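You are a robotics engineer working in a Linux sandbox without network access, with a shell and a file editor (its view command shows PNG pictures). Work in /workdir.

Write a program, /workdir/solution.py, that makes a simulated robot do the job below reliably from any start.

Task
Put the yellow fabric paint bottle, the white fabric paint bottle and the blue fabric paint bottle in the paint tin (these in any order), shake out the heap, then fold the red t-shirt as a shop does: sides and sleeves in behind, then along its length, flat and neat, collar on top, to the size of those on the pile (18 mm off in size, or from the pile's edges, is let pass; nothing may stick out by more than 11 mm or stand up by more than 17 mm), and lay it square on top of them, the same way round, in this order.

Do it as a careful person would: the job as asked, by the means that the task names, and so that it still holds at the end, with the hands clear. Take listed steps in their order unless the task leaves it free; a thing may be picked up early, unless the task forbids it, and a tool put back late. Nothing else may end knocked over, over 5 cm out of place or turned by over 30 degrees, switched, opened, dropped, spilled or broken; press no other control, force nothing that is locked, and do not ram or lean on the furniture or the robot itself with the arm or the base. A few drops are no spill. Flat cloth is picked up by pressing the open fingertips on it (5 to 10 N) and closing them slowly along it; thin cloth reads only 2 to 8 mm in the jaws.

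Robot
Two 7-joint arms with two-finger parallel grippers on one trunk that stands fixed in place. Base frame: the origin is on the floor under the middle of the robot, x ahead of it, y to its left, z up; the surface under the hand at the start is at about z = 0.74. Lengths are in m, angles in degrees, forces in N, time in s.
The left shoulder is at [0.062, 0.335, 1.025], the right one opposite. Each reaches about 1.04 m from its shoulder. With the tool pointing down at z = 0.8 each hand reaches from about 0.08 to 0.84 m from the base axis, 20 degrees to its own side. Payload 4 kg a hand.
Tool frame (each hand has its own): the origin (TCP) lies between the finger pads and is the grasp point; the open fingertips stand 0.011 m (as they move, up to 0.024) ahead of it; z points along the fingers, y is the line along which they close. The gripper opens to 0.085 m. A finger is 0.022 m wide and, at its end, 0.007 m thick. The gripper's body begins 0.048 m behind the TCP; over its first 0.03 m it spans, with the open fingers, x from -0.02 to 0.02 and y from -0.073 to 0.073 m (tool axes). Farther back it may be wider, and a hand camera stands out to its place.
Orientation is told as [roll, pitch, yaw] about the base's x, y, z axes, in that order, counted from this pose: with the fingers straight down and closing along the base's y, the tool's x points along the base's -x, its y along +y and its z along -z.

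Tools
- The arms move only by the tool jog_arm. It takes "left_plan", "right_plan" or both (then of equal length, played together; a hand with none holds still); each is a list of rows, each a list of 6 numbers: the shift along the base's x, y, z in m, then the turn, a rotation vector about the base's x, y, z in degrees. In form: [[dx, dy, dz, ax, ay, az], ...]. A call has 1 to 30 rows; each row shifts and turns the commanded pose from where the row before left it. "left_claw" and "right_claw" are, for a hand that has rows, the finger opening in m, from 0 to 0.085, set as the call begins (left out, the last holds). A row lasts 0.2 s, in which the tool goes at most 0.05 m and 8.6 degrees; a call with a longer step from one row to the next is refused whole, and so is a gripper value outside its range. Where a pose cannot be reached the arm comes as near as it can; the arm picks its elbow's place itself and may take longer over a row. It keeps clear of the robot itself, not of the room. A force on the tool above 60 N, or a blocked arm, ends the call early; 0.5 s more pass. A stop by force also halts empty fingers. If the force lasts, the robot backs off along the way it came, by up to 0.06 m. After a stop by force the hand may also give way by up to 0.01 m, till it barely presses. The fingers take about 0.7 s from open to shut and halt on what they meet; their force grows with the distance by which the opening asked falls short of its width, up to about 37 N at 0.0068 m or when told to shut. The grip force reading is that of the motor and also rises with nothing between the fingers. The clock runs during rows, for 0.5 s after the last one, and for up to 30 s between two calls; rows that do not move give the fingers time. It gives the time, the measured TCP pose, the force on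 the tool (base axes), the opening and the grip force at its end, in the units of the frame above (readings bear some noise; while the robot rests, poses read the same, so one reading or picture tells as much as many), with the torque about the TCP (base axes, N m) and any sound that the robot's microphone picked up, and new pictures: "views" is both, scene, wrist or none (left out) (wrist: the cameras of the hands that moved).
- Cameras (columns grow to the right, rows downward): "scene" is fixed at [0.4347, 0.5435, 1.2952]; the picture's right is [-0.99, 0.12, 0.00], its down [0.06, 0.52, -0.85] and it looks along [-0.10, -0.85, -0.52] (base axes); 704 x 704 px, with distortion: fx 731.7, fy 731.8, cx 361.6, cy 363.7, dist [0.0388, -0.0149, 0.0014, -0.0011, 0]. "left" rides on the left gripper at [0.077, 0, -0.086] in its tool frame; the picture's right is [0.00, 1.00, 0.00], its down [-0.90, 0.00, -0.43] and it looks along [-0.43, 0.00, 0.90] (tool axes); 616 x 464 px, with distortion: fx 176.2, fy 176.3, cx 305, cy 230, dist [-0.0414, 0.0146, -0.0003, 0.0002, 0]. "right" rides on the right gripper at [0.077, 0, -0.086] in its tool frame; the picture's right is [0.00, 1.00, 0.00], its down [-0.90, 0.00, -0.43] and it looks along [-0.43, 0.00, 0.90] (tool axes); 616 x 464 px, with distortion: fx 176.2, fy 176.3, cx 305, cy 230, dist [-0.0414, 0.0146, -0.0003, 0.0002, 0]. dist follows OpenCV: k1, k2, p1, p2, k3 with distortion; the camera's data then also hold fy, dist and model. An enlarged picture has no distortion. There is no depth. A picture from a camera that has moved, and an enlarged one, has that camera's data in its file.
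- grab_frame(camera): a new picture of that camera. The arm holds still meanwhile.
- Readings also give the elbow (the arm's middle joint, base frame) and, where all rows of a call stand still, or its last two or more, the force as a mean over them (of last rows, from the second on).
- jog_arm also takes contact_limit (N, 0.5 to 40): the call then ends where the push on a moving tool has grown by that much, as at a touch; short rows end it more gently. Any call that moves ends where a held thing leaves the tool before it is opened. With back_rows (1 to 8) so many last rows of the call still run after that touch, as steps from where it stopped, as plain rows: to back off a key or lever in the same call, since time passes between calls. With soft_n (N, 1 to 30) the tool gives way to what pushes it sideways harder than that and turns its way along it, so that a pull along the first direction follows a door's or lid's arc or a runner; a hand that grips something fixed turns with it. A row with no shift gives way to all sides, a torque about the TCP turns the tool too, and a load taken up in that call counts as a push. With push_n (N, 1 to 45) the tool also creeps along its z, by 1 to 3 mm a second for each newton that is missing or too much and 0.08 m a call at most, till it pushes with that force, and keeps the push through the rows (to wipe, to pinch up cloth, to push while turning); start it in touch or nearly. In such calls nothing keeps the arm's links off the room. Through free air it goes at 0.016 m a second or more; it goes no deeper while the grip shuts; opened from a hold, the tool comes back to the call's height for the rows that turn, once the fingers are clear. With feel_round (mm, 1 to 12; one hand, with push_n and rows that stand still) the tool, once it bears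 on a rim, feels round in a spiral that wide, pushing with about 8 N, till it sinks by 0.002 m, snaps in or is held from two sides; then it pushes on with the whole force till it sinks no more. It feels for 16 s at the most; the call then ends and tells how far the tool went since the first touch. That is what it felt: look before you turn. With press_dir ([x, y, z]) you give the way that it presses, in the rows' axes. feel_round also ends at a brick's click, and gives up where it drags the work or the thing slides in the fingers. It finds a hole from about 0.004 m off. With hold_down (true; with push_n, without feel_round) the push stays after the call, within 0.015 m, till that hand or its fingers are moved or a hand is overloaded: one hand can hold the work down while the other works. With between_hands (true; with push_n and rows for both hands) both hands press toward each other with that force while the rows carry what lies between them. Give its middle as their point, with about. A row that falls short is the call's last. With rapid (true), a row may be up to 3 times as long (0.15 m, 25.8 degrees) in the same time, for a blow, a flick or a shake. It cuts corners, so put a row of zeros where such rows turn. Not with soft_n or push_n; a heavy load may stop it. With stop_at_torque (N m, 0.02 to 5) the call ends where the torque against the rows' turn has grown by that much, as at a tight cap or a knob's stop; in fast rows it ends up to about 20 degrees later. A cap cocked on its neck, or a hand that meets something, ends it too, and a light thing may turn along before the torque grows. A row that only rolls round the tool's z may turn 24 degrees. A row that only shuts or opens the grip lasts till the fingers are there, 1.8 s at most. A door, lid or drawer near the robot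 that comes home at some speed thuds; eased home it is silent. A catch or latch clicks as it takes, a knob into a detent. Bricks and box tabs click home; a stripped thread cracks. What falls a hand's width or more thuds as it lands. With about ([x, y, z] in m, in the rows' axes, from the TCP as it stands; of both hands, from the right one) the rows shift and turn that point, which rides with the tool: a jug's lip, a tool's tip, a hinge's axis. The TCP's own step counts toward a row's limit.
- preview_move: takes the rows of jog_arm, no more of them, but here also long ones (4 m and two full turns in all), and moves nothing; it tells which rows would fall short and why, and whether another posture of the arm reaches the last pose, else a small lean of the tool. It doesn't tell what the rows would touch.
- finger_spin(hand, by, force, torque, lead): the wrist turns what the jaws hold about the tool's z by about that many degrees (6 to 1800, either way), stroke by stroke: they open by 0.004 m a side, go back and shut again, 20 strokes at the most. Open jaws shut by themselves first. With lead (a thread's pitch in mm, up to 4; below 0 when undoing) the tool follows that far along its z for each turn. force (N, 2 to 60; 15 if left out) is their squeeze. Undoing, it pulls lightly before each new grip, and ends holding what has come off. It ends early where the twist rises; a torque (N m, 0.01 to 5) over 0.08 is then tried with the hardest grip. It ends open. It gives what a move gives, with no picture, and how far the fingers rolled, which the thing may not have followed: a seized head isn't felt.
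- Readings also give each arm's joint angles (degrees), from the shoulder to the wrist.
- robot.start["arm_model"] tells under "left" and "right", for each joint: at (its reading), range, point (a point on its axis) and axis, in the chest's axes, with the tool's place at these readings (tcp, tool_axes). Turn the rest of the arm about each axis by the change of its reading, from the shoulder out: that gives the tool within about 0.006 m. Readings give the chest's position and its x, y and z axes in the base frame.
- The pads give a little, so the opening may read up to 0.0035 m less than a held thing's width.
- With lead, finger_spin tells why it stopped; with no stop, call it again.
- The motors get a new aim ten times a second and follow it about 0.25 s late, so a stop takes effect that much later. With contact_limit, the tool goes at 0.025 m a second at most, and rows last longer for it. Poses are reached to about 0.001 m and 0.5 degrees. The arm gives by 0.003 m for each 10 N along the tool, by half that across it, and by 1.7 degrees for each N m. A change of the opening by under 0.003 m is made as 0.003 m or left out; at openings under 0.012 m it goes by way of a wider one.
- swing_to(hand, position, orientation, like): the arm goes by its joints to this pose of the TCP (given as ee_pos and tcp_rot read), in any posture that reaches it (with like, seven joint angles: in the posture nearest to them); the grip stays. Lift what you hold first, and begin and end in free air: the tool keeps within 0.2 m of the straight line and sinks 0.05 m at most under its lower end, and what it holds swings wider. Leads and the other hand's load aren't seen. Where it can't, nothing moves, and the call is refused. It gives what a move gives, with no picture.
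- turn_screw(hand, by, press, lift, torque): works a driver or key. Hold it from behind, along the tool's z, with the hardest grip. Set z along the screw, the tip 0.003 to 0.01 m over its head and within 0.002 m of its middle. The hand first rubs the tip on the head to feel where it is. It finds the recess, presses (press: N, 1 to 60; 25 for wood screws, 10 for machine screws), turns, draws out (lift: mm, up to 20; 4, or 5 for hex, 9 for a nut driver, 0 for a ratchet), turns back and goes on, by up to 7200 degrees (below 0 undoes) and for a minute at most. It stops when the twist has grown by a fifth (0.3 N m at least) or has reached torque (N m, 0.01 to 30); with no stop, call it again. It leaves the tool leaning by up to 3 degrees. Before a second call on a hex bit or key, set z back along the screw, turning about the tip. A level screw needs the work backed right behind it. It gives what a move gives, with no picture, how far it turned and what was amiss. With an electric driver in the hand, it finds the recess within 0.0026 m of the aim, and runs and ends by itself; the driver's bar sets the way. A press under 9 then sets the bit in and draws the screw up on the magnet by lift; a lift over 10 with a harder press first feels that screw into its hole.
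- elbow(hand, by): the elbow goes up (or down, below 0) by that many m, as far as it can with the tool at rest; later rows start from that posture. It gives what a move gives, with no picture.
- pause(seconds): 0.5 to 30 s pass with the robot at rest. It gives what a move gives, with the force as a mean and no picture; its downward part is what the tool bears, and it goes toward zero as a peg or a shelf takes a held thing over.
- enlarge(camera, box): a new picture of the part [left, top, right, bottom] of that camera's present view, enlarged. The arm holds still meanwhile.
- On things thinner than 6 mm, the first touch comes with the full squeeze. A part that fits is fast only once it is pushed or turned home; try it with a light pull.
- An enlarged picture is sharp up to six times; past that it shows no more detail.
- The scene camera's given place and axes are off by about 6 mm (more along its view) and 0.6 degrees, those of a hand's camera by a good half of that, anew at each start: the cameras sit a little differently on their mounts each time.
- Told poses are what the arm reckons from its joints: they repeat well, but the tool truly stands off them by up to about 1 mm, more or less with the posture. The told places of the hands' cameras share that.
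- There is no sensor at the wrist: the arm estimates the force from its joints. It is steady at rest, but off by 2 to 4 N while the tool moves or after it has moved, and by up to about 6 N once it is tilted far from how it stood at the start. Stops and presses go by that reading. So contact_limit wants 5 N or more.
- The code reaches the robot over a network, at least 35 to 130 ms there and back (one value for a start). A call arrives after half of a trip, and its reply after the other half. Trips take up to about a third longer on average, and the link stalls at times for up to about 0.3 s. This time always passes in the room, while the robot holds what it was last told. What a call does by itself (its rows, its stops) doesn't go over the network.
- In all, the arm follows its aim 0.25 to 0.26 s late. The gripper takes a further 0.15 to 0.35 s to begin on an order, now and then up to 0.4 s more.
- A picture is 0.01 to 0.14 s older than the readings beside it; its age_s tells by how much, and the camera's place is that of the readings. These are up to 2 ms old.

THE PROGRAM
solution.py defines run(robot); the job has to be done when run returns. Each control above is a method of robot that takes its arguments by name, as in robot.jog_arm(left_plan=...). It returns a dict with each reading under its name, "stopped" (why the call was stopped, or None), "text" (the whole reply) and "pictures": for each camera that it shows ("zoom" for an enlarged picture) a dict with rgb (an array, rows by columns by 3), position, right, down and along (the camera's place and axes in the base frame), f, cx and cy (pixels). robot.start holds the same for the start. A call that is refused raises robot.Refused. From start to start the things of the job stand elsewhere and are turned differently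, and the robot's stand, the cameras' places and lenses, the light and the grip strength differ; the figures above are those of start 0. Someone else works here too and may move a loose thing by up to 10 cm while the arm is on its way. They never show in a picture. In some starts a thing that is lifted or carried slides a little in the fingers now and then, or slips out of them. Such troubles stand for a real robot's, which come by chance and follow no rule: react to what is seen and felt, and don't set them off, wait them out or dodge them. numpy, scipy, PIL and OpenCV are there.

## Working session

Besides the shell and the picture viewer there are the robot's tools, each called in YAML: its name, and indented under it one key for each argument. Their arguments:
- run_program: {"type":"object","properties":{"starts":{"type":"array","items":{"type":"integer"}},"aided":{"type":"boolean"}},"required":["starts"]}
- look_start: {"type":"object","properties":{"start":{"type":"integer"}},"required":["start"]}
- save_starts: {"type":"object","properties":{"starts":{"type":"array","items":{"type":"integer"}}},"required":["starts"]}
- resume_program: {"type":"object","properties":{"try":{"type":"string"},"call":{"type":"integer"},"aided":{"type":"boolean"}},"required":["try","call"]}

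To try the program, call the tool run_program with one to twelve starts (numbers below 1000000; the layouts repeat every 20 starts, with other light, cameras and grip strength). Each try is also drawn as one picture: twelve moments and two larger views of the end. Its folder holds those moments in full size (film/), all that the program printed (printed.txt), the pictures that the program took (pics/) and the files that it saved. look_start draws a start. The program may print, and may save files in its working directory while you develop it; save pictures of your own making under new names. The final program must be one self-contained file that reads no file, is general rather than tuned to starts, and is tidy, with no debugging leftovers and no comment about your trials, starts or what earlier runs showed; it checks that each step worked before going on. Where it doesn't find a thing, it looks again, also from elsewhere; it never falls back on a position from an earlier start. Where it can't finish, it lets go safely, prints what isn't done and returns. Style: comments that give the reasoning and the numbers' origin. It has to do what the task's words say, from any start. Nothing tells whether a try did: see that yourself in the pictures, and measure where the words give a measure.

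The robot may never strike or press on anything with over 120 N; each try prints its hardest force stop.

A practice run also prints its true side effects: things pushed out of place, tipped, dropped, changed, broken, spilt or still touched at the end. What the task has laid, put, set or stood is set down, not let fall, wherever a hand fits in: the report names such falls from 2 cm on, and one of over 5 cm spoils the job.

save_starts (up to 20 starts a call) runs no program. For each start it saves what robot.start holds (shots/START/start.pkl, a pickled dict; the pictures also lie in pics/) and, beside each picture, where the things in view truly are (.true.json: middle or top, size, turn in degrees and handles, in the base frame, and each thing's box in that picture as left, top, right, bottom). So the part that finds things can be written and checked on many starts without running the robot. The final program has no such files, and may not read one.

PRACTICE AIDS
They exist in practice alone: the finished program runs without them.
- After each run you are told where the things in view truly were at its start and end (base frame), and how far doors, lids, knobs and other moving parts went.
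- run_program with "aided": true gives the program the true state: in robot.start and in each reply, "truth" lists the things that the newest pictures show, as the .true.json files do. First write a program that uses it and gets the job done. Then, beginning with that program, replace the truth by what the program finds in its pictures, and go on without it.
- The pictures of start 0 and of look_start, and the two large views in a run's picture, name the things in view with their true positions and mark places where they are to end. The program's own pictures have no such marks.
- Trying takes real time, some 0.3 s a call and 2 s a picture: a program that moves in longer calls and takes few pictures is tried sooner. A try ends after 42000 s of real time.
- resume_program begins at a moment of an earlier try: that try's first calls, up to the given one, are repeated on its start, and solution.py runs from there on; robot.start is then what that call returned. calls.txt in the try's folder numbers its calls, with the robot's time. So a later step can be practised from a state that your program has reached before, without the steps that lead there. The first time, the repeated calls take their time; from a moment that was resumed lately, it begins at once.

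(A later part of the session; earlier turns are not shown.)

View /workdir/v/a.jpg

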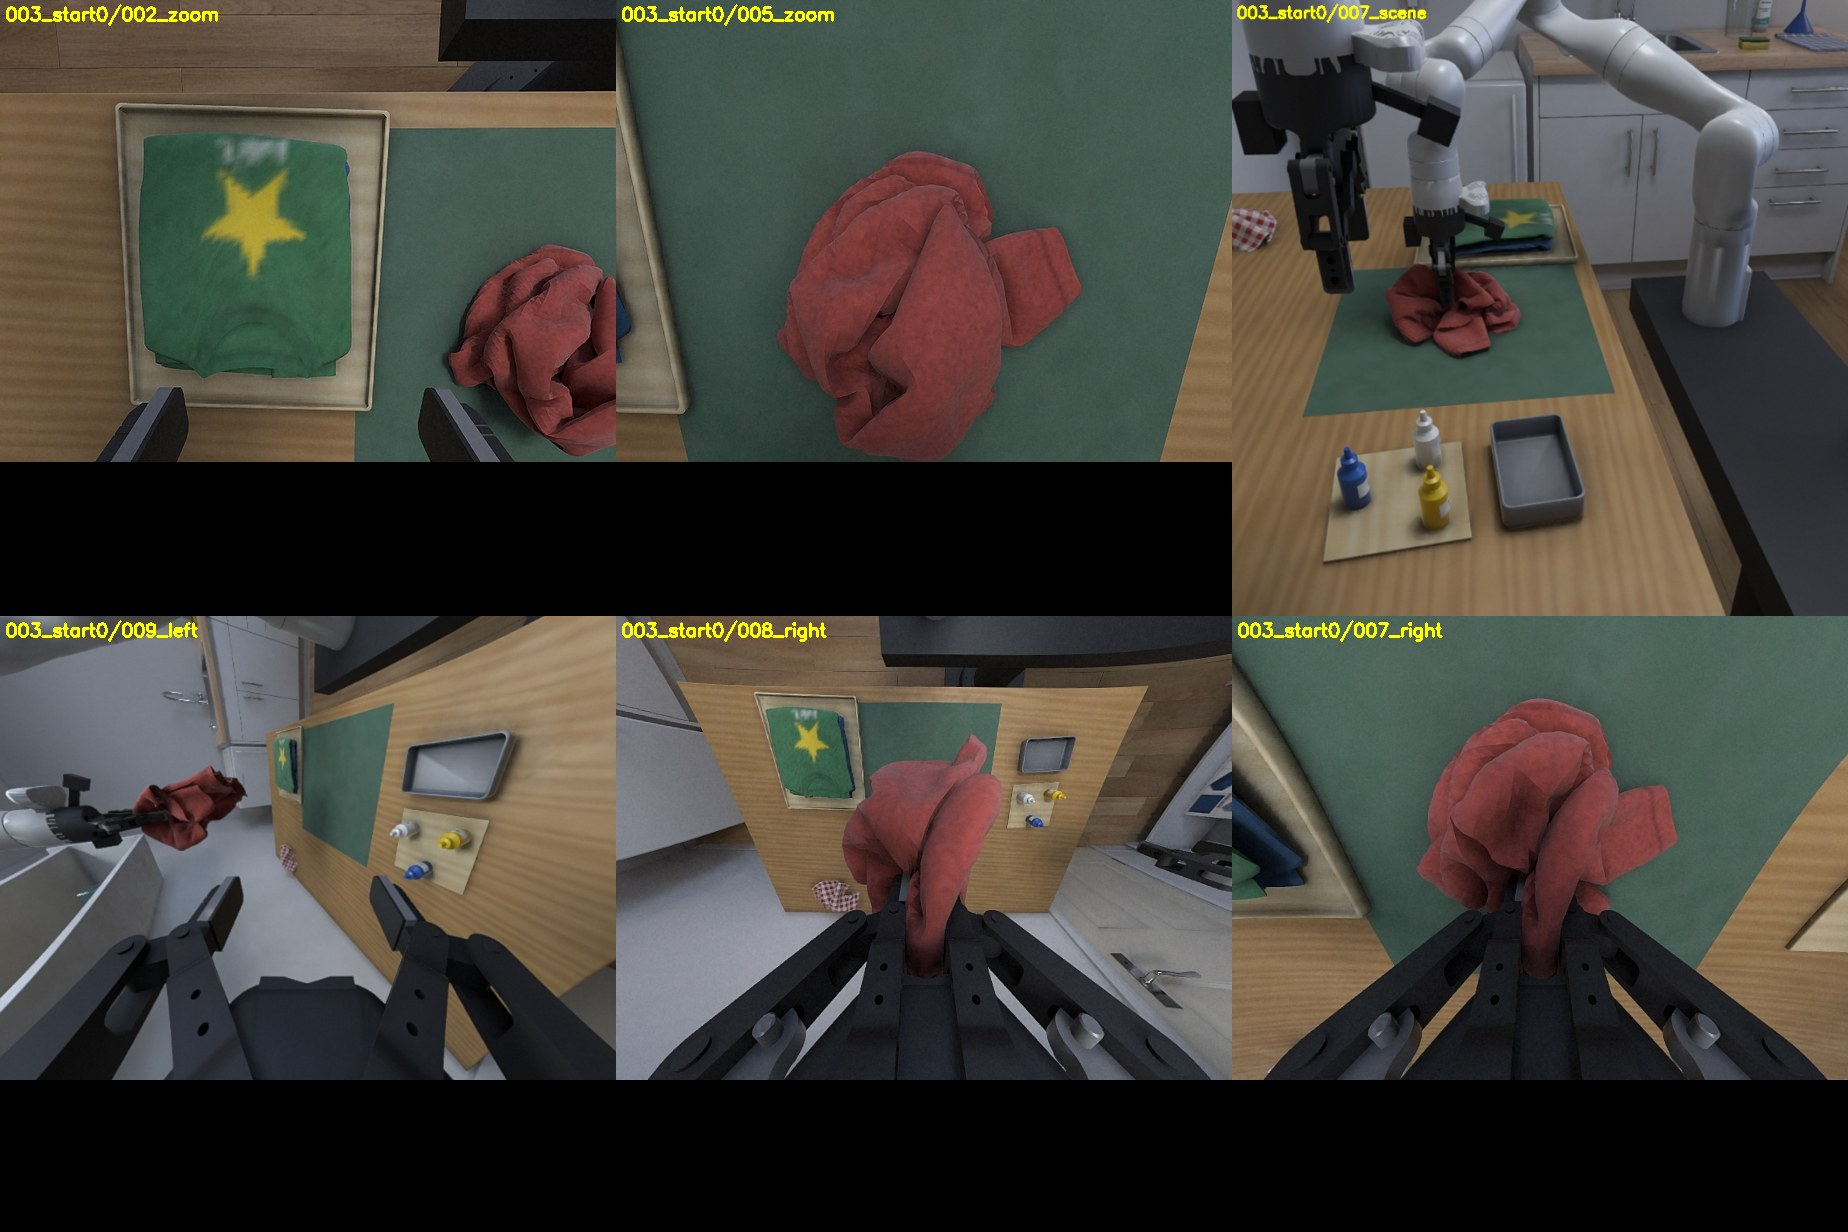

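run_program:
  starts: [0,1,2,3,4,5,6,7,9,11,13,14]
  aided: true

```text
start 0: the program ran to its end; ended at 2 s after 2 calls; force stops 0; side effects: kid tee is still touched; picture: runs/004_start0/film.png
truly, at the start (base frame, m): fabric paint bottle middle [0.499, 0.059, 0.784], turned -86.0 degrees; paint tin top [0.387, 0.006, 0.744], turned -86.0 degrees; fabric paint bottle middle [0.511, -0.03, 0.784], turned -86.0 degrees; fabric paint bottle middle [0.587, 0.021, 0.784], turned -86.0 degrees; red t-shirt middle [0.485, -0.362, 0.777], its own corners (two of the hem, then the upper outer ends) [[0.497, -0.43, 0.742], [0.468, -0.385, 0.742], [0.475, -0.252, 0.741], [0.548, -0.376, 0.745]], the middle of its top edge [0.492, -0.328, 0.798], 16% lying open; mixing board middle [0.542, 0.017, 0.742], turned -86.0 degrees; paint tin middle [0.387, 0.006, 0.757], turned -86.0 degrees
truly, at the end (base frame, m): fabric paint bottle middle [0.499, 0.059, 0.784], turned -86.0 degrees; paint tin top [0.387, 0.006, 0.744], turned -86.0 degrees; fabric paint bottle middle [0.511, -0.03, 0.784], turned -86.0 degrees; fabric paint bottle middle [0.587, 0.021, 0.784], turned -86.0 degrees; red t-shirt middle [0.485, -0.362, 0.776], its own corners (two of the hem, then the upper outer ends) [[0.497, -0.43, 0.742], [0.468, -0.385, 0.742], [0.475, -0.252, 0.741], [0.548, -0.376, 0.745]], the middle of its top edge [0.493, -0.329, 0.796], 16% lying open; paint tin middle [0.387, 0.006, 0.757], turned -86.0 degrees; mixing board middle [0.542, 0.017, 0.742], turned -86.0 degrees; folded blue t-shirt middle [0.403, -0.674, 0.756], turned -92.0 degrees; folded green t-shirt middle [0.397, -0.675, 0.777], turned -91.0 degrees; shirt tray middle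 [0.401, -0.675, 0.747], turned -92.0 degrees
begin 1798663795.384328
go             t=1.4 real=5 stop None | l [0.4493, -0.001, 1.0] [0.1, 9.6, 0.0] F[0.0, 0.3, -1.2] w0.0853 g0.0 | r [0.4801, -0.3495, 0.8798] [0.1, 0.0, 0.1] F[-1.0, 1.0, 0.2] w0.0853 g0.0
      {'name': 'red t-shirt', 'centre': [0.485, -0.362, 0.777], 'corners': [[0.378, -0.364, 0.743], [0.505, -0.461, 0.754], [0.582, -0.36, 0.806], [0.464, -0.238, 0.75]], 'top_z': 0.859, 'own_corners': [[0.497, -0.43, 0.742], [0.468, -0.385, 0.742], [0.475, -0.252, 0.741], [0.548, -0.376, 0.745]], 'lies_open': 0.16, 'neck': [0.492, -0.328, 0.798]}
cloth 1798663800.1153305
go             t=2.4 real=30 stop None | l [0.4496, -0.0, 1.0001] [0.0, 9.7, 0.0] F[-2.0, -0.1, -1.4] w0.0853 g0.1 | r [0.48, -0.3501, 0.8201] [0.1, 0.0, 0.1] F[-1.5, 0.9, -1.3] w0.0853 g0.3
      {'name': 'red t-shirt', 'centre': [0.485, -0.362, 0.776], 'corners': [[0.378, -0.364, 0.743], [0.505, -0.461, 0.754], [0.583, -0.36, 0.805], [0.464, -0.238, 0.75]], 'top_z': 0.857, 'own_corners': [[0.497, -0.43, 0.742], [0.468, -0.385, 0.742], [0.475, -0.252, 0.741], [0.548, -0.376, 0.745]], 'lies_open': 0.16, 'neck': [0.493, -0.329, 0.796]}
end 1798663825.1026168

start 1: the program ran to its end; ended at 5 s after 2 calls; force stops 0; side effects: kid tee is still touched; picture: runs/004_start1/film.png
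truly, at the start (base frame, m): fabric paint bottle middle [0.494, 0.068, 0.784], turned -86.0 degrees; paint tin top [0.34, -0.029, 0.744], turned -57.0 degrees; fabric paint bottle middle [0.506, -0.022, 0.784], turned -86.0 degrees; fabric paint bottle middle [0.582, 0.029, 0.784], turned -86.0 degrees; red t-shirt middle [0.485, -0.362, 0.777], its own corners (two of the hem, then the upper outer ends) [[0.497, -0.43, 0.742], [0.468, -0.385, 0.742], [0.475, -0.252, 0.741], [0.548, -0.376, 0.745]], the middle of its top edge [0.492, -0.328, 0.798], 16% lying open; folded green t-shirt middle [0.44, -0.696, 0.777], turned -69.0 degrees; folded blue t-shirt middle [0.446, -0.69, 0.756], turned -70.0 degrees; shirt tray middle [0.443, -0.695, 0.747], turned -70.0 degrees
truly, at the end (base frame, m): fabric paint bottle middle [0.494, 0.068, 0.784], turned -86.0 degrees; paint tin top [0.34, -0.029, 0.744], turned -57.0 degrees; fabric paint bottle middle [0.506, -0.022, 0.784], turned -86.0 degrees; fabric paint bottle middle [0.582, 0.029, 0.784], turned -86.0 degrees; red t-shirt middle [0.485, -0.362, 0.776], its own corners (two of the hem, then the upper outer ends) [[0.497, -0.43, 0.741], [0.468, -0.385, 0.742], [0.475, -0.252, 0.741], [0.548, -0.376, 0.745]], the middle of its top edge [0.493, -0.33, 0.797], 16% lying open; mixing board middle [0.537, 0.026, 0.742], turned -86.0 degrees; paint tin middle [0.34, -0.029, 0.757], turned -57.0 degrees; folded blue t-shirt middle [0.446, -0.69, 0.756], turned -70.0 degrees; folded green t-shirt middle [0.44, -0.696, 0.777], turned -69.0 degrees; shirt tray middle [0.443, -0.695, 0.747], turned -70.0 degrees
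begin 1798663856.1447694
go             t=3.5 real=14 stop None | l [0.4488, 0.0, 0.9993] [0.0, 9.6, -0.2] F[-0.6, 1.0, 0.9] w0.0853 g0.0 | r [0.4802, -0.3501, 0.8792] [0.1, 0.0, 0.1] F[0.9, -0.3, 1.1] w0.0853 g0.1
      {'name': 'red t-shirt', 'centre': [0.485, -0.362, 0.777], 'corners': [[0.378, -0.364, 0.743], [0.505, -0.461, 0.754], [0.582, -0.36, 0.806], [0.464, -0.238, 0.75]], 'top_z': 0.859, 'own_corners': [[0.497, -0.43, 0.742], [0.468, -0.385, 0.742], [0.475, -0.252, 0.741], [0.548, -0.376, 0.745]], 'lies_open': 0.16, 'neck': [0.492, -0.328, 0.798]}
cloth 1798663870.2640028
go             t=4.6 real=48 stop None | l [0.4495, 0.0009, 0.9995] [-0.2, 9.7, -0.1] F[0.1, 1.9, 0.5] w0.0853 g0.1 | r [0.4797, -0.3502, 0.8197] [0.0, 0.0, 0.1] F[1.3, -1.3, 0.6] w0.0853 g0.2
      {'name': 'red t-shirt', 'centre': [0.485, -0.362, 0.776], 'corners': [[0.378, -0.364, 0.743], [0.505, -0.461, 0.754], [0.583, -0.361, 0.805], [0.464, -0.238, 0.75]], 'top_z': 0.857, 'own_corners': [[0.497, -0.43, 0.741], [0.468, -0.385, 0.742], [0.475, -0.252, 0.741], [0.548, -0.376, 0.745]], 'lies_open': 0.16, 'neck': [0.493, -0.329, 0.797]}
end 1798663903.726404

start 2: the program ran to its end; ended at 3 s after 2 calls; force stops 0; side effects: kid tee is still touched; picture: runs/004_start2/film.png
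truly, at the start (base frame, m): fabric paint bottle middle [0.5, 0.06, 0.784], turned -90.0 degrees; paint tin top [0.346, 0.017, 0.744], turned -108.0 degrees; fabric paint bottle middle [0.505, -0.03, 0.784], turned -90.0 degrees; fabric paint bottle middle [0.585, 0.015, 0.784], turned -90.0 degrees; red t-shirt middle [0.465, -0.338, 0.777], its own corners (two of the hem, then the upper outer ends) [[0.453, -0.27, 0.742], [0.483, -0.314, 0.742], [0.475, -0.447, 0.741], [0.402, -0.324, 0.745]], the middle of its top edge [0.458, -0.372, 0.798], 16% lying open; mixing board middle [0.54, 0.015, 0.742], turned -90.0 degrees; paint tin middle [0.346, 0.017, 0.757], turned -108.0 degrees
truly, at the end (base frame, m): fabric paint bottle middle [0.5, 0.06, 0.784], turned -90.0 degrees; paint tin top [0.346, 0.017, 0.744], turned -108.0 degrees; fabric paint bottle middle [0.505, -0.03, 0.784], turned -90.0 degrees; fabric paint bottle middle [0.585, 0.015, 0.784], turned -90.0 degrees; red t-shirt middle [0.465, -0.337, 0.776], its own corners (two of the hem, then the upper outer ends) [[0.453, -0.27, 0.741], [0.483, -0.314, 0.742], [0.475, -0.447, 0.741], [0.402, -0.324, 0.745]], the middle of its top edge [0.459, -0.371, 0.798], 17% lying open; paint tin middle [0.346, 0.017, 0.757], turned -108.0 degrees; mixing board middle [0.54, 0.015, 0.742], turned -90.0 degrees; folded blue t-shirt middle [0.427, -0.714, 0.756], turned -79.0 degrees; folded green t-shirt middle [0.418, -0.723, 0.777], turned -78.0 degrees; shirt tray middle [0.422, -0.722, 0.747], turned -79.0 degrees
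begin 1798663854.8825266
go             t=1.4 real=7 stop None | l [0.4499, 0.0002, 1.0002] [0.2, 10.1, 0.2] F[-1.0, 3.4, 3.4] w0.0851 g0.1 | r [0.48, -0.3497, 0.8796] [0.1, 0.1, 0.1] F[-0.3, -0.2, -0.4] w0.0851 g0.1
      {'name': 'red t-shirt', 'centre': [0.465, -0.338, 0.777], 'corners': [[0.368, -0.339, 0.806], [0.487, -0.462, 0.75], [0.572, -0.336, 0.743], [0.446, -0.239, 0.754]], 'top_z': 0.859, 'own_corners': [[0.453, -0.27, 0.742], [0.483, -0.314, 0.742], [0.475, -0.447, 0.741], [0.402, -0.324, 0.745]], 'lies_open': 0.16, 'neck': [0.458, -0.372, 0.798]}
cloth 1798663862.1513433
go             t=2.5 real=31 stop None | l [0.4499, -0.0001, 1.0001] [0.0, 10.1, 0.2] F[-1.4, 2.1, 2.3] w0.0851 g0.0 | r [0.4797, -0.3494, 0.82] [0.0, 0.1, 0.1] F[0.6, -0.1, -0.5] w0.0851 g0.1
      {'name': 'red t-shirt', 'centre': [0.465, -0.337, 0.776], 'corners': [[0.368, -0.338, 0.805], [0.487, -0.462, 0.75], [0.572, -0.336, 0.743], [0.446, -0.239, 0.754]], 'top_z': 0.858, 'own_corners': [[0.453, -0.27, 0.741], [0.483, -0.314, 0.742], [0.475, -0.447, 0.741], [0.402, -0.324, 0.745]], 'lies_open': 0.17, 'neck': [0.459, -0.37, 0.798]}
end 1798663885.5554252

start 3: the program ran to its end; ended at 3 s after 2 calls; force stops 0; side effects: kid tee is still touched; picture: runs/004_start3/film.png
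truly, at the start (base frame, m): fabric paint bottle middle [0.499, 0.069, 0.784], turned -85.0 degrees; paint tin top [0.366, 0.06, 0.744], turned -114.0 degrees; fabric paint bottle middle [0.511, -0.02, 0.784], turned -85.0 degrees; fabric paint bottle middle [0.587, 0.031, 0.784], turned -85.0 degrees; red t-shirt middle [0.465, -0.338, 0.777], its own corners (two of the hem, then the upper outer ends) [[0.453, -0.27, 0.742], [0.483, -0.314, 0.742], [0.475, -0.447, 0.741], [0.402, -0.324, 0.745]], the middle of its top edge [0.458, -0.372, 0.798], 16% lying open; paint tin middle [0.366, 0.06, 0.757], turned -114.0 degrees; mixing board middle [0.542, 0.028, 0.742], turned -85.0 degrees
truly, at the end (base frame, m): fabric paint bottle middle [0.499, 0.069, 0.784], turned -85.0 degrees; paint tin top [0.366, 0.06, 0.744], turned -114.0 degrees; fabric paint bottle middle [0.511, -0.02, 0.784], turned -85.0 degrees; fabric paint bottle middle [0.587, 0.031, 0.784], turned -85.0 degrees; red t-shirt middle [0.466, -0.337, 0.776], its own corners (two of the hem, then the upper outer ends) [[0.453, -0.27, 0.741], [0.483, -0.314, 0.742], [0.475, -0.447, 0.741], [0.402, -0.324, 0.745]], the middle of its top edge [0.459, -0.37, 0.798], 17% lying open; paint tin middle [0.366, 0.06, 0.757], turned -114.0 degrees; mixing board middle [0.542, 0.028, 0.742], turned -85.0 degrees; folded blue t-shirt middle [0.418, -0.757, 0.756], turned -97.0 degrees; folded green t-shirt middle [0.412, -0.753, 0.777], turned -96.0 degrees; shirt tray middle [0.416, -0.753, 0.747], turned -96.0 degrees
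begin 1798663794.9632301
go             t=1.8 real=6 stop None | l [0.4507, -0.0006, 1.0001] [0.1, 9.8, 0.1] F[-1.3, 0.1, 0.8] w0.0852 g0.0 | r [0.4804, -0.3494, 0.8796] [0.2, 0.0, 0.1] F[0.8, -0.9, -1.2] w0.0852 g0.1
      {'name': 'red t-shirt', 'centre': [0.465, -0.338, 0.777], 'corners': [[0.368, -0.339, 0.806], [0.487, -0.462, 0.75], [0.572, -0.336, 0.743], [0.446, -0.239, 0.754]], 'top_z': 0.859, 'own_corners': [[0.453, -0.27, 0.742], [0.483, -0.314, 0.742], [0.475, -0.447, 0.741], [0.402, -0.324, 0.745]], 'lies_open': 0.16, 'neck': [0.458, -0.372, 0.798]}
cloth 1798663800.727015
go             t=2.9 real=31 stop None | l [0.4506, -0.0002, 1.0004] [0.0, 9.7, 0.1] F[-1.6, -0.4, 0.5] w0.0852 g0.0 | r [0.4796, -0.3501, 0.82] [0.1, -0.1, 0.0] F[1.0, -0.4, -1.6] w0.0852 g0.1
      {'name': 'red t-shirt', 'centre': [0.466, -0.337, 0.776], 'corners': [[0.368, -0.338, 0.806], [0.487, -0.462, 0.75], [0.572, -0.336, 0.743], [0.446, -0.239, 0.754]], 'top_z': 0.858, 'own_corners': [[0.453, -0.27, 0.741], [0.483, -0.314, 0.742], [0.475, -0.447, 0.741], [0.402, -0.324, 0.745]], 'lies_open': 0.17, 'neck': [0.459, -0.37, 0.798]}
end 1798663826.0965886

start 4: the program ran to its end; ended at 3 s after 2 calls; force stops 0; side effects: kid tee is still touched; picture: runs/004_start4/film.png
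truly, at the start (base frame, m): fabric paint bottle middle [0.491, 0.049, 0.784], turned -84.0 degrees; paint tin top [0.354, 0.07, 0.744], turned -56.0 degrees; fabric paint bottle middle [0.506, -0.04, 0.784], turned -84.0 degrees; fabric paint bottle middle [0.581, 0.014, 0.784], turned -84.0 degrees; red t-shirt middle [0.465, -0.338, 0.777], its own corners (two of the hem, then the upper outer ends) [[0.453, -0.27, 0.742], [0.483, -0.314, 0.742], [0.475, -0.447, 0.741], [0.402, -0.324, 0.745]], the middle of its top edge [0.458, -0.372, 0.798], 16% lying open; mixing board middle [0.536, 0.009, 0.742], turned -84.0 degrees; paint tin middle [0.354, 0.07, 0.757], turned -56.0 degrees
truly, at the end (base frame, m): fabric paint bottle middle [0.491, 0.049, 0.784], turned -84.0 degrees; paint tin top [0.354, 0.07, 0.744], turned -56.0 degrees; fabric paint bottle middle [0.506, -0.04, 0.784], turned -84.0 degrees; fabric paint bottle middle [0.581, 0.014, 0.784], turned -84.0 degrees; red t-shirt middle [0.466, -0.337, 0.776], its own corners (two of the hem, then the upper outer ends) [[0.453, -0.27, 0.741], [0.483, -0.314, 0.742], [0.475, -0.447, 0.741], [0.402, -0.324, 0.745]], the middle of its top edge [0.458, -0.37, 0.797], 17% lying open; mixing board middle [0.536, 0.009, 0.742], turned -84.0 degrees; paint tin middle [0.354, 0.07, 0.757], turned -56.0 degrees; folded blue t-shirt middle [0.42, -0.737, 0.756], turned -83.0 degrees; folded green t-shirt middle [0.41, -0.745, 0.777], turned -82.0 degrees; shirt tray middle [0.414, -0.745, 0.747], turned -83.0 degrees
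begin 1798663795.3336208
go             t=1.8 real=6 stop None | l [0.4502, -0.0, 1.0001] [0.1, 9.9, 0.2] F[1.7, -1.1, 0.0] w0.0852 g0.1 | r [0.4792, -0.3504, 0.8793] [0.1, 0.1, -0.1] F[1.4, 1.0, 1.0] w0.0852 g0.0
      {'name': 'red t-shirt', 'centre': [0.465, -0.338, 0.777], 'corners': [[0.368, -0.339, 0.806], [0.487, -0.462, 0.75], [0.572, -0.336, 0.743], [0.446, -0.239, 0.754]], 'top_z': 0.859, 'own_corners': [[0.453, -0.27, 0.742], [0.483, -0.314, 0.742], [0.475, -0.447, 0.741], [0.402, -0.324, 0.745]], 'lies_open': 0.16, 'neck': [0.458, -0.372, 0.798]}
cloth 1798663801.5514631
go             t=2.8 real=31 stop None | l [0.4503, 0.0001, 1.0001] [0.1, 9.9, 0.1] F[2.2, -0.4, -0.3] w0.0852 g0.1 | r [0.4799, -0.3492, 0.8202] [0.0, 0.2, -0.1] F[0.5, 0.7, 0.9] w0.0852 g0.0
      {'name': 'red t-shirt', 'centre': [0.465, -0.337, 0.776], 'corners': [[0.368, -0.338, 0.805], [0.487, -0.462, 0.75], [0.572, -0.336, 0.743], [0.446, -0.239, 0.754]], 'top_z': 0.858, 'own_corners': [[0.453, -0.27, 0.741], [0.483, -0.314, 0.742], [0.475, -0.447, 0.741], [0.402, -0.324, 0.745]], 'lies_open': 0.17, 'neck': [0.458, -0.371, 0.797]}
end 1798663826.832335

start 5: the program ran to its end; ended at 3 s after 2 calls; force stops 0; side effects: kid tee is still touched; picture: runs/004_start5/film.png
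truly, at the start (base frame, m): fabric paint bottle middle [0.493, 0.029, 0.784], turned -87.0 degrees; paint tin top [0.344, 0.018, 0.744], turned -112.0 degrees; fabric paint bottle middle [0.503, -0.06, 0.784], turned -87.0 degrees; fabric paint bottle middle [0.581, -0.011, 0.784], turned -87.0 degrees; red t-shirt middle [0.485, -0.362, 0.777], its own corners (two of the hem, then the upper outer ends) [[0.497, -0.43, 0.742], [0.468, -0.385, 0.742], [0.475, -0.252, 0.741], [0.548, -0.376, 0.745]], the middle of its top edge [0.492, -0.328, 0.798], 16% lying open; paint tin middle [0.344, 0.018, 0.757], turned -112.0 degrees; mixing board middle [0.536, -0.013, 0.742], turned -87.0 degrees
truly, at the end (base frame, m): fabric paint bottle middle [0.493, 0.029, 0.784], turned -87.0 degrees; paint tin top [0.344, 0.018, 0.744], turned -112.0 degrees; fabric paint bottle middle [0.503, -0.06, 0.784], turned -87.0 degrees; fabric paint bottle middle [0.581, -0.011, 0.784], turned -87.0 degrees; red t-shirt middle [0.485, -0.362, 0.776], its own corners (two of the hem, then the upper outer ends) [[0.497, -0.43, 0.742], [0.468, -0.385, 0.742], [0.475, -0.252, 0.741], [0.548, -0.376, 0.745]], the middle of its top edge [0.493, -0.329, 0.796], 16% lying open; mixing board middle [0.536, -0.013, 0.742], turned -87.0 degrees; paint tin middle [0.344, 0.018, 0.757], turned -112.0 degrees; folded blue t-shirt middle [0.433, -0.757, 0.756], turned -94.0 degrees; folded green t-shirt middle [0.427, -0.756, 0.777], turned -93.0 degrees; shirt tray middle [0.431, -0.756, 0.747], turned -93.0 degrees
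begin 1798663852.6950054
go             t=1.8 real=8 stop None | l [0.4501, -0.0006, 0.9995] [0.2, 10.1, 0.1] F[0.1, -0.3, 0.2] w0.0853 g0.2 | r [0.48, -0.35, 0.8795] [0.0, 0.0, 0.0] F[0.0, 1.1, -0.3] w0.0853 g0.1
      {'name': 'red t-shirt', 'centre': [0.485, -0.362, 0.777], 'corners': [[0.378, -0.364, 0.743], [0.505, -0.461, 0.754], [0.582, -0.36, 0.806], [0.464, -0.238, 0.75]], 'top_z': 0.859, 'own_corners': [[0.497, -0.43, 0.742], [0.468, -0.385, 0.742], [0.475, -0.252, 0.741], [0.548, -0.376, 0.745]], 'lies_open': 0.16, 'neck': [0.492, -0.328, 0.798]}
cloth 1798663861.087192
go             t=2.8 real=33 stop None | l [0.4502, -0.0001, 0.9998] [0.1, 10.1, 0.1] F[0.5, -0.2, 0.4] w0.0853 g0.2 | r [0.4805, -0.3496, 0.8195] [0.0, 0.0, 0.1] F[0.4, -0.3, -0.2] w0.0853 g0.6
      {'name': 'red t-shirt', 'centre': [0.485, -0.362, 0.776], 'corners': [[0.378, -0.364, 0.743], [0.505, -0.461, 0.754], [0.583, -0.36, 0.805], [0.464, -0.238, 0.75]], 'top_z': 0.857, 'own_corners': [[0.497, -0.43, 0.742], [0.468, -0.385, 0.742], [0.475, -0.252, 0.741], [0.548, -0.376, 0.745]], 'lies_open': 0.16, 'neck': [0.493, -0.329, 0.796]}
end 1798663885.9452455

start 6: the program ran to its end; ended at 3 s after 2 calls; force stops 0; side effects: kid tee is still touched; picture: runs/004_start6/film.png
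truly, at the start (base frame, m): fabric paint bottle middle [0.495, 0.042, 0.784], turned -87.0 degrees; paint tin top [0.365, -0.006, 0.744], turned -87.0 degrees; fabric paint bottle middle [0.504, -0.047, 0.784], turned -87.0 degrees; fabric paint bottle middle [0.582, 0.002, 0.784], turned -87.0 degrees; red t-shirt middle [0.485, -0.362, 0.777], its own corners (two of the hem, then the upper outer ends) [[0.497, -0.43, 0.742], [0.467, -0.385, 0.742], [0.475, -0.252, 0.741], [0.548, -0.376, 0.745]], the middle of its top edge [0.492, -0.328, 0.798], 16% lying open; paint tin middle [0.365, -0.006, 0.757], turned -87.0 degrees; mixing board middle [0.537, -0.001, 0.742], turned -87.0 degrees; folded green t-shirt middle [0.432, -0.684, 0.777], turned -93.0 degrees; folded blue t-shirt middle [0.438, -0.685, 0.756], turned -94.0 degrees; shirt tray middle [0.436, -0.684, 0.747], turned -93.0 degrees
truly, at the end (base frame, m): fabric paint bottle middle [0.495, 0.042, 0.784], turned -87.0 degrees; paint tin top [0.365, -0.006, 0.744], turned -87.0 degrees; fabric paint bottle middle [0.504, -0.047, 0.784], turned -87.0 degrees; fabric paint bottle middle [0.582, 0.002, 0.784], turned -87.0 degrees; red t-shirt middle [0.485, -0.362, 0.776], its own corners (two of the hem, then the upper outer ends) [[0.497, -0.43, 0.741], [0.467, -0.385, 0.742], [0.475, -0.252, 0.741], [0.548, -0.376, 0.745]], the middle of its top edge [0.493, -0.33, 0.796], 16% lying open; paint tin middle [0.365, -0.006, 0.757], turned -87.0 degrees; mixing board middle [0.537, -0.001, 0.742], turned -87.0 degrees; folded green t-shirt middle [0.432, -0.684, 0.777], turned -93.0 degrees; folded blue t-shirt middle [0.438, -0.685, 0.756], turned -94.0 degrees; shirt tray middle [0.436, -0.684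, 0.747], turned -93.0 degrees
begin 1798663795.4360945
go             t=1.9 real=7 stop None | l [0.4509, 0.0005, 1.0008] [0.0, 9.8, 0.2] F[-2.5, 0.3, -2.2] w0.0853 g0.1 | r [0.4802, -0.3495, 0.8803] [0.0, -0.1, 0.1] F[-2.1, 2.2, -0.7] w0.0853 g0.1
      {'name': 'red t-shirt', 'centre': [0.485, -0.362, 0.777], 'corners': [[0.378, -0.364, 0.743], [0.505, -0.461, 0.754], [0.582, -0.361, 0.806], [0.464, -0.238, 0.75]], 'top_z': 0.859, 'own_corners': [[0.497, -0.43, 0.742], [0.467, -0.385, 0.742], [0.475, -0.252, 0.741], [0.548, -0.376, 0.745]], 'lies_open': 0.16, 'neck': [0.492, -0.328, 0.798]}
cloth 1798663802.1359966
go             t=3.1 real=40 stop None | l [0.4508, 0.0004, 1.0008] [0.0, 9.8, 0.2] F[-1.7, 1.1, -1.8] w0.0853 g0.1 | r [0.4799, -0.3509, 0.8194] [-0.1, 0.0, 0.1] F[-1.5, 0.4, 0.3] w0.0853 g0.4
      {'name': 'red t-shirt', 'centre': [0.485, -0.362, 0.776], 'corners': [[0.378, -0.364, 0.743], [0.505, -0.461, 0.754], [0.583, -0.361, 0.805], [0.464, -0.238, 0.75]], 'top_z': 0.857, 'own_corners': [[0.497, -0.43, 0.741], [0.467, -0.385, 0.742], [0.475, -0.252, 0.741], [0.548, -0.376, 0.745]], 'lies_open': 0.16, 'neck': [0.493, -0.33, 0.796]}
end 1798663835.6866455

start 7: the program ran to its end; ended at 3 s after 2 calls; force stops 0; side effects: kid tee is still touched; picture: runs/004_start7/film.png
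truly, at the start (base frame, m): fabric paint bottle middle [0.496, 0.028, 0.784], turned -84.0 degrees; paint tin top [0.37, -0.046, 0.744], turned -76.0 degrees; fabric paint bottle middle [0.51, -0.061, 0.784], turned -84.0 degrees; fabric paint bottle middle [0.585, -0.008, 0.784], turned -84.0 degrees; red t-shirt middle [0.484, -0.34, 0.775], its own corners (two of the hem, then the upper outer ends) [[0.404, -0.335, 0.742], [0.479, -0.317, 0.741], [0.501, -0.438, 0.741], [0.423, -0.267, 0.743]], the middle of its top edge [0.575, -0.393, 0.741], 17% lying open; mixing board middle [0.54, -0.013, 0.742], turned -84.0 degrees; folded green t-shirt middle [0.437, -0.669, 0.777], turned -96.0 degrees; folded blue t-shirt middle [0.443, -0.673, 0.756], turned -97.0 degrees; shirt tray middle [0.441, -0.67, 0.747], turned -96.0 degrees; paint tin middle [0.37, -0.046, 0.757], turned -76.0 degrees
truly, at the end (base frame, m): fabric paint bottle middle [0.496, 0.028, 0.784], turned -84.0 degrees; paint tin top [0.37, -0.046, 0.744], turned -76.0 degrees; fabric paint bottle middle [0.51, -0.061, 0.784], turned -84.0 degrees; fabric paint bottle middle [0.585, -0.008, 0.784], turned -84.0 degrees; red t-shirt middle [0.484, -0.338, 0.773], its own corners (two of the hem, then the upper outer ends) [[0.404, -0.335, 0.742], [0.479, -0.317, 0.741], [0.501, -0.438, 0.741], [0.423, -0.267, 0.743]], the middle of its top edge [0.575, -0.392, 0.742], 17% lying open; paint tin middle [0.37, -0.046, 0.757], turned -76.0 degrees; mixing board middle [0.54, -0.013, 0.742], turned -84.0 degrees; folded green t-shirt middle [0.437, -0.669, 0.777], turned -96.0 degrees; folded blue t-shirt middle [0.443, -0.673, 0.756], turned -97.0 degrees; shirt tray middle [0.441, -0.67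, 0.747], turned -96.0 degrees
begin 1798663795.1644492
go             t=1.5 real=6 stop None | l [0.4496, 0.0003, 0.9997] [0.0, 9.7, 0.1] F[0.4, -0.6, -1.0] w0.0853 g0.0 | r [0.4799, -0.3498, 0.8799] [0.0, 0.0, 0.1] F[0.3, 0.8, 0.5] w0.0853 g0.1
      {'name': 'red t-shirt', 'centre': [0.484, -0.34, 0.775], 'corners': [[0.376, -0.272, 0.744], [0.456, -0.44, 0.746], [0.581, -0.405, 0.75], [0.522, -0.255, 0.75]], 'top_z': 0.868, 'own_corners': [[0.404, -0.335, 0.742], [0.479, -0.317, 0.741], [0.501, -0.438, 0.741], [0.423, -0.267, 0.743]], 'lies_open': 0.17, 'neck': [0.575, -0.393, 0.741]}
cloth 1798663800.7411177
go             t=2.7 real=42 stop None | l [0.45, 0.0003, 0.9999] [0.0, 9.7, 0.1] F[0.0, -0.5, -1.4] w0.0853 g0.0 | r [0.4791, -0.3507, 0.8199] [0.0, -0.1, 0.1] F[0.5, -0.6, 0.1] w0.0853 g0.2
      {'name': 'red t-shirt', 'centre': [0.484, -0.338, 0.773], 'corners': [[0.376, -0.272, 0.744], [0.455, -0.44, 0.747], [0.582, -0.405, 0.75], [0.522, -0.255, 0.75]], 'top_z': 0.853, 'own_corners': [[0.404, -0.335, 0.742], [0.479, -0.317, 0.741], [0.501, -0.438, 0.741], [0.423, -0.267, 0.743]], 'lies_open': 0.17, 'neck': [0.575, -0.392, 0.742]}
end 1798663837.2909954

start 9: the program ran to its end; ended at 2 s after 2 calls; force stops 0; side effects: kid tee is still touched; picture: runs/004_start9/film.png
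truly, at the start (base frame, m): fabric paint bottle middle [0.5, 0.06, 0.784], turned -90.0 degrees; paint tin top [0.373, 0.039, 0.744], turned -110.0 degrees; fabric paint bottle middle [0.505, -0.03, 0.784], turned -90.0 degrees; fabric paint bottle middle [0.585, 0.015, 0.784], turned -90.0 degrees; red t-shirt middle [0.484, -0.34, 0.775], its own corners (two of the hem, then the upper outer ends) [[0.404, -0.335, 0.742], [0.479, -0.317, 0.741], [0.501, -0.438, 0.741], [0.423, -0.267, 0.743]], the middle of its top edge [0.575, -0.393, 0.741], 17% lying open; paint tin middle [0.373, 0.039, 0.757], turned -110.0 degrees; mixing board middle [0.54, 0.015, 0.742], turned -90.0 degrees; folded green t-shirt middle [0.423, -0.644, 0.777], turned -100.0 degrees; folded blue t-shirt middle [0.43, -0.651, 0.756], turned -102.0 degrees; shirt tray middle [0.427, -0.644, 0.747], turned -101.0 degrees
truly, at the end (base frame, m): fabric paint bottle middle [0.5, 0.06, 0.784], turned -90.0 degrees; paint tin top [0.373, 0.039, 0.744], turned -110.0 degrees; fabric paint bottle middle [0.505, -0.03, 0.784], turned -90.0 degrees; fabric paint bottle middle [0.585, 0.015, 0.784], turned -90.0 degrees; red t-shirt middle [0.484, -0.338, 0.773], its own corners (two of the hem, then the upper outer ends) [[0.404, -0.335, 0.742], [0.479, -0.317, 0.741], [0.501, -0.438, 0.741], [0.423, -0.267, 0.743]], the middle of its top edge [0.575, -0.392, 0.742], 17% lying open; paint tin middle [0.373, 0.039, 0.757], turned -110.0 degrees; mixing board middle [0.54, 0.015, 0.742], turned -90.0 degrees; folded green t-shirt middle [0.423, -0.644, 0.777], turned -100.0 degrees; folded blue t-shirt middle [0.43, -0.651, 0.756], turned -102.0 degrees; shirt tray middle [0.427, -0.644,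 0.747], turned -101.0 degrees
begin 1798663854.0473654
go             t=1.4 real=7 stop None | l [0.4501, -0.0009, 0.9999] [0.1, 9.9, 0.0] F[0.1, -0.7, -1.5] w0.0853 g0.0 | r [0.48, -0.3504, 0.8793] [0.0, -0.1, 0.0] F[0.7, 1.0, -0.5] w0.0853 g0.0
      {'name': 'red t-shirt', 'centre': [0.484, -0.34, 0.775], 'corners': [[0.376, -0.272, 0.744], [0.456, -0.44, 0.746], [0.581, -0.405, 0.75], [0.522, -0.255, 0.75]], 'top_z': 0.868, 'own_corners': [[0.404, -0.335, 0.742], [0.479, -0.317, 0.741], [0.501, -0.438, 0.741], [0.423, -0.267, 0.743]], 'lies_open': 0.17, 'neck': [0.575, -0.393, 0.741]}
cloth 1798663861.2633824
go             t=2.4 real=41 stop None | l [0.45, -0.0004, 0.9997] [0.0, 9.8, 0.0] F[0.0, 0.8, 0.3] w0.0853 g0.0 | r [0.48, -0.3498, 0.8207] [0.1, 0.0, 0.0] F[-0.2, 0.4, 0.8] w0.0853 g0.3
      {'name': 'red t-shirt', 'centre': [0.484, -0.338, 0.773], 'corners': [[0.376, -0.272, 0.744], [0.455, -0.44, 0.747], [0.583, -0.404, 0.75], [0.522, -0.255, 0.75]], 'top_z': 0.854, 'own_corners': [[0.404, -0.335, 0.742], [0.479, -0.317, 0.741], [0.501, -0.438, 0.741], [0.423, -0.267, 0.743]], 'lies_open': 0.17, 'neck': [0.575, -0.392, 0.742]}
end 1798663894.870088

start 11: the program ran to its end; ended at 3 s after 2 calls; force stops 0; side effects: kid tee is still touched; picture: runs/004_start11/film.png
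truly, at the start (base frame, m): fabric paint bottle middle [0.491, 0.046, 0.784], turned -74.0 degrees; paint tin top [0.36, -0.011, 0.744], turned -66.0 degrees; fabric paint bottle middle [0.52, -0.039, 0.784], turned -74.0 degrees; fabric paint bottle middle [0.585, 0.026, 0.784], turned -74.0 degrees; red t-shirt middle [0.466, -0.36, 0.775], its own corners (two of the hem, then the upper outer ends) [[0.547, -0.364, 0.742], [0.471, -0.383, 0.741], [0.45, -0.262, 0.741], [0.527, -0.433, 0.743]], the middle of its top edge [0.375, -0.307, 0.741], 17% lying open; paint tin middle [0.36, -0.011, 0.757], turned -66.0 degrees; mixing board middle [0.541, 0.014, 0.742], turned -74.0 degrees
truly, at the end (base frame, m): fabric paint bottle middle [0.491, 0.046, 0.784], turned -74.0 degrees; paint tin top [0.36, -0.011, 0.744], turned -66.0 degrees; fabric paint bottle middle [0.52, -0.039, 0.784], turned -74.0 degrees; fabric paint bottle middle [0.585, 0.026, 0.784], turned -74.0 degrees; red t-shirt middle [0.466, -0.361, 0.773], its own corners (two of the hem, then the upper outer ends) [[0.547, -0.364, 0.742], [0.471, -0.382, 0.741], [0.45, -0.262, 0.741], [0.527, -0.433, 0.743]], the middle of its top edge [0.375, -0.307, 0.742], 17% lying open; paint tin middle [0.36, -0.011, 0.757], turned -66.0 degrees; mixing board middle [0.541, 0.014, 0.742], turned -74.0 degrees; folded blue t-shirt middle [0.43, -0.748, 0.756], turned -85.0 degrees; folded green t-shirt middle [0.42, -0.755, 0.777], turned -84.0 degrees; shirt tray middle [0.424, -0.754, 0.747], turned -84.0 degrees
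begin 1798663793.4843628
go             t=1.9 real=8 stop None | l [0.45, -0.0006, 0.9998] [0.0, 10.1, 0.0] F[-0.8, -0.4, -0.8] w0.0853 g0.0 | r [0.4801, -0.3502, 0.8795] [0.1, 0.0, 0.2] F[-0.9, 1.0, -0.1] w0.0853 g0.0
      {'name': 'red t-shirt', 'centre': [0.466, -0.36, 0.775], 'corners': [[0.369, -0.294, 0.75], [0.428, -0.445, 0.75], [0.575, -0.427, 0.744], [0.494, -0.26, 0.746]], 'top_z': 0.867, 'own_corners': [[0.547, -0.364, 0.742], [0.471, -0.383, 0.741], [0.45, -0.262, 0.741], [0.527, -0.433, 0.743]], 'lies_open': 0.17, 'neck': [0.375, -0.307, 0.741]}
cloth 1798663801.5017037
go             t=2.9 real=38 stop None | l [0.4499, -0.0001, 0.9999] [0.0, 10.0, 0.1] F[-0.9, -0.1, -0.4] w0.0853 g0.1 | r [0.4799, -0.3489, 0.82] [0.1, 0.1, -0.4] F[0.1, -0.2, -0.5] w0.0853 g0.2
      {'name': 'red t-shirt', 'centre': [0.466, -0.361, 0.773], 'corners': [[0.368, -0.295, 0.75], [0.428, -0.444, 0.75], [0.575, -0.427, 0.744], [0.494, -0.26, 0.747]], 'top_z': 0.85, 'own_corners': [[0.547, -0.364, 0.742], [0.471, -0.382, 0.741], [0.45, -0.262, 0.741], [0.527, -0.433, 0.743]], 'lies_open': 0.17, 'neck': [0.375, -0.307, 0.741]}
end 1798663831.7282116

start 13: the program ran to its end; ended at 3 s after 2 calls; force stops 0; side effects: kid tee is still touched; picture: runs/004_start13/film.png
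truly, at the start (base frame, m): fabric paint bottle middle [0.5, 0.06, 0.784], turned -90.0 degrees; paint tin top [0.37, -0.06, 0.744], turned -111.0 degrees; fabric paint bottle middle [0.505, -0.03, 0.784], turned -90.0 degrees; fabric paint bottle middle [0.585, 0.015, 0.784], turned -90.0 degrees; red t-shirt middle [0.484, -0.34, 0.775], its own corners (two of the hem, then the upper outer ends) [[0.404, -0.335, 0.742], [0.479, -0.317, 0.741], [0.501, -0.438, 0.741], [0.423, -0.267, 0.743]], the middle of its top edge [0.575, -0.393, 0.741], 17% lying open; mixing board middle [0.54, 0.015, 0.742], turned -90.0 degrees; paint tin middle [0.37, -0.06, 0.757], turned -111.0 degrees; folded green t-shirt middle [0.432, -0.716, 0.777], turned -98.0 degrees; folded blue t-shirt middle [0.439, -0.722, 0.756], turned -99.0 degrees; shirt tray middle [0.436, -0.716, 0.747], turned -98.0 degrees
truly, at the end (base frame, m): fabric paint bottle middle [0.5, 0.06, 0.784], turned -90.0 degrees; paint tin top [0.37, -0.06, 0.744], turned -111.0 degrees; fabric paint bottle middle [0.505, -0.03, 0.784], turned -90.0 degrees; fabric paint bottle middle [0.585, 0.015, 0.784], turned -90.0 degrees; red t-shirt middle [0.484, -0.338, 0.773], its own corners (two of the hem, then the upper outer ends) [[0.404, -0.335, 0.742], [0.479, -0.317, 0.741], [0.501, -0.438, 0.741], [0.423, -0.267, 0.743]], the middle of its top edge [0.575, -0.392, 0.742], 17% lying open; paint tin middle [0.37, -0.06, 0.757], turned -111.0 degrees; mixing board middle [0.54, 0.015, 0.742], turned -90.0 degrees; folded green t-shirt middle [0.432, -0.716, 0.777], turned -98.0 degrees; folded blue t-shirt middle [0.439, -0.722, 0.756], turned -99.0 degrees; shirt tray middle [0.436, -0.716, 0.747],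 turned -98.0 degrees
begin 1798663853.606555
go             t=1.6 real=8 stop None | l [0.4498, -0.0004, 0.9999] [0.0, 10.0, 0.1] F[-0.6, -2.5, 0.1] w0.0851 g0.1 | r [0.4794, -0.3496, 0.88] [-0.2, 0.0, 0.0] F[-0.7, -0.6, 1.5] w0.0851 g0.0
      {'name': 'red t-shirt', 'centre': [0.484, -0.34, 0.775], 'corners': [[0.376, -0.272, 0.744], [0.456, -0.44, 0.746], [0.581, -0.405, 0.75], [0.522, -0.255, 0.75]], 'top_z': 0.868, 'own_corners': [[0.404, -0.335, 0.742], [0.479, -0.317, 0.741], [0.501, -0.438, 0.741], [0.423, -0.267, 0.743]], 'lies_open': 0.17, 'neck': [0.575, -0.393, 0.741]}
cloth 1798663861.224043
go             t=2.8 real=50 stop None | l [0.4502, 0.0001, 1.0002] [-0.1, 9.9, 0.0] F[-0.6, -0.3, 0.9] w0.0851 g0.0 | r [0.4801, -0.3509, 0.8197] [0.2, 0.0, 0.2] F[0.0, -0.4, 2.0] w0.0851 g0.4
      {'name': 'red t-shirt', 'centre': [0.484, -0.338, 0.773], 'corners': [[0.376, -0.272, 0.744], [0.455, -0.44, 0.747], [0.582, -0.405, 0.75], [0.522, -0.255, 0.75]], 'top_z': 0.853, 'own_corners': [[0.404, -0.335, 0.742], [0.479, -0.317, 0.741], [0.501, -0.438, 0.741], [0.423, -0.267, 0.743]], 'lies_open': 0.17, 'neck': [0.575, -0.392, 0.742]}
end 1798663903.5075352

start 14: the program ran to its end; ended at 4 s after 2 calls; force stops 0; side effects: kid tee is still touched; picture: runs/004_start14/film.png
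truly, at the start (base frame, m): fabric paint bottle middle [0.499, 0.024, 0.784], turned -91.0 degrees; paint tin top [0.345, -0.047, 0.744], turned -104.0 degrees; fabric paint bottle middle [0.502, -0.066, 0.784], turned -91.0 degrees; fabric paint bottle middle [0.583, -0.023, 0.784], turned -91.0 degrees; red t-shirt middle [0.485, -0.362, 0.777], its own corners (two of the hem, then the upper outer ends) [[0.497, -0.43, 0.742], [0.468, -0.385, 0.742], [0.475, -0.252, 0.741], [0.548, -0.376, 0.745]], the middle of its top edge [0.492, -0.328, 0.798], 16% lying open
truly, at the end (base frame, m): fabric paint bottle middle [0.499, 0.024, 0.784], turned -91.0 degrees; paint tin top [0.345, -0.047, 0.744], turned -104.0 degrees; fabric paint bottle middle [0.502, -0.066, 0.784], turned -91.0 degrees; fabric paint bottle middle [0.583, -0.023, 0.784], turned -91.0 degrees; red t-shirt middle [0.485, -0.362, 0.776], its own corners (two of the hem, then the upper outer ends) [[0.497, -0.43, 0.742], [0.468, -0.385, 0.742], [0.475, -0.252, 0.741], [0.548, -0.376, 0.745]], the middle of its top edge [0.493, -0.329, 0.797], 16% lying open; mixing board middle [0.538, -0.022, 0.742], turned -91.0 degrees; paint tin middle [0.345, -0.047, 0.757], turned -104.0 degrees; folded blue t-shirt middle [0.404, -0.737, 0.756], turned -90.0 degrees; folded green t-shirt middle [0.397, -0.74, 0.777], turned -89.0 degrees; shirt tray middle [0.401, -0.739, 0.747], turned -89.0 degrees
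begin 1798663860.1779838
go             t=3.3 real=13 stop None | l [0.4496, 0.0001, 1.0005] [0.1, 9.6, 0.0] F[1.5, 0.6, -0.1] w0.0852 g0.1 | r [0.4796, -0.35, 0.8803] [0.0, 0.0, 0.0] F[1.3, 2.1, 2.7] w0.0852 g0.0
      {'name': 'red t-shirt', 'centre': [0.485, -0.362, 0.777], 'corners': [[0.378, -0.364, 0.743], [0.505, -0.461, 0.754], [0.582, -0.36, 0.806], [0.464, -0.238, 0.75]], 'top_z': 0.859, 'own_corners': [[0.497, -0.43, 0.742], [0.468, -0.385, 0.742], [0.475, -0.252, 0.741], [0.548, -0.376, 0.745]], 'lies_open': 0.16, 'neck': [0.492, -0.328, 0.798]}
cloth 1798663872.7583551
go             t=4.3 real=39 stop None | l [0.4505, 0.0009, 0.9996] [-0.1, 9.9, -0.3] F[2.2, 0.3, 1.0] w0.0852 g0.1 | r [0.4802, -0.3502, 0.8194] [0.0, 0.0, 0.1] F[1.0, 0.3, 2.8] w0.0852 g0.1
      {'name': 'red t-shirt', 'centre': [0.485, -0.362, 0.776], 'corners': [[0.378, -0.364, 0.743], [0.505, -0.461, 0.754], [0.583, -0.361, 0.805], [0.464, -0.238, 0.75]], 'top_z': 0.857, 'own_corners': [[0.497, -0.43, 0.741], [0.468, -0.385, 0.742], [0.475, -0.252, 0.741], [0.548, -0.376, 0.745]], 'lies_open': 0.16, 'neck': [0.493, -0.329, 0.797]}
end 1798663899.1590405
```

```bash
cd /workdir; for f in runs/*/printed.txt; do echo $f $(grep -E '^(begin|cloth|end)' $f | awk '{printf "%s %d  ", $1, $2%100000}'); done; paste - - < /tmp/load.txt | awk '{printf "%s ", $2}'
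```

```text
runs/003_start0/printed.txt
runs/004_start0/printed.txt begin 63795 cloth 63800 end 63825
runs/004_start1/printed.txt begin 63856 cloth 63870 end 63903
runs/004_start11/printed.txt begin 63793 cloth 63801 end 63831
runs/004_start13/printed.txt begin 63853 cloth 63861 end 63903
runs/004_start14/printed.txt begin 63860 cloth 63872 end 63899
runs/004_start2/printed.txt begin 63854 cloth 63862 end 63885
runs/004_start3/printed.txt begin 63794 cloth 63800 end 63826
runs/004_start4/printed.txt begin 63795 cloth 63801 end 63826
runs/004_start5/printed.txt begin 63852 cloth 63861 end 63885
runs/004_start6/printed.txt begin 63795 cloth 63802 end 63835
runs/004_start7/printed.txt begin 63795 cloth 63800 end 63837
runs/004_start9/printed.txt begin 63854 cloth 63861 end 63894
0.00 0.00 0.00 0.00 0.00 0.00 0.00 0.00 0.00 0.24 0.20 0.17 0.14 0.12 0.10 0.09 0.07 0.06 0.05 0.04 0.04 0.03 0.02 0.02 0.02 0.01 0.01 0.01 0.01 0.01 0.00 0.00 0.00 0.00 
```

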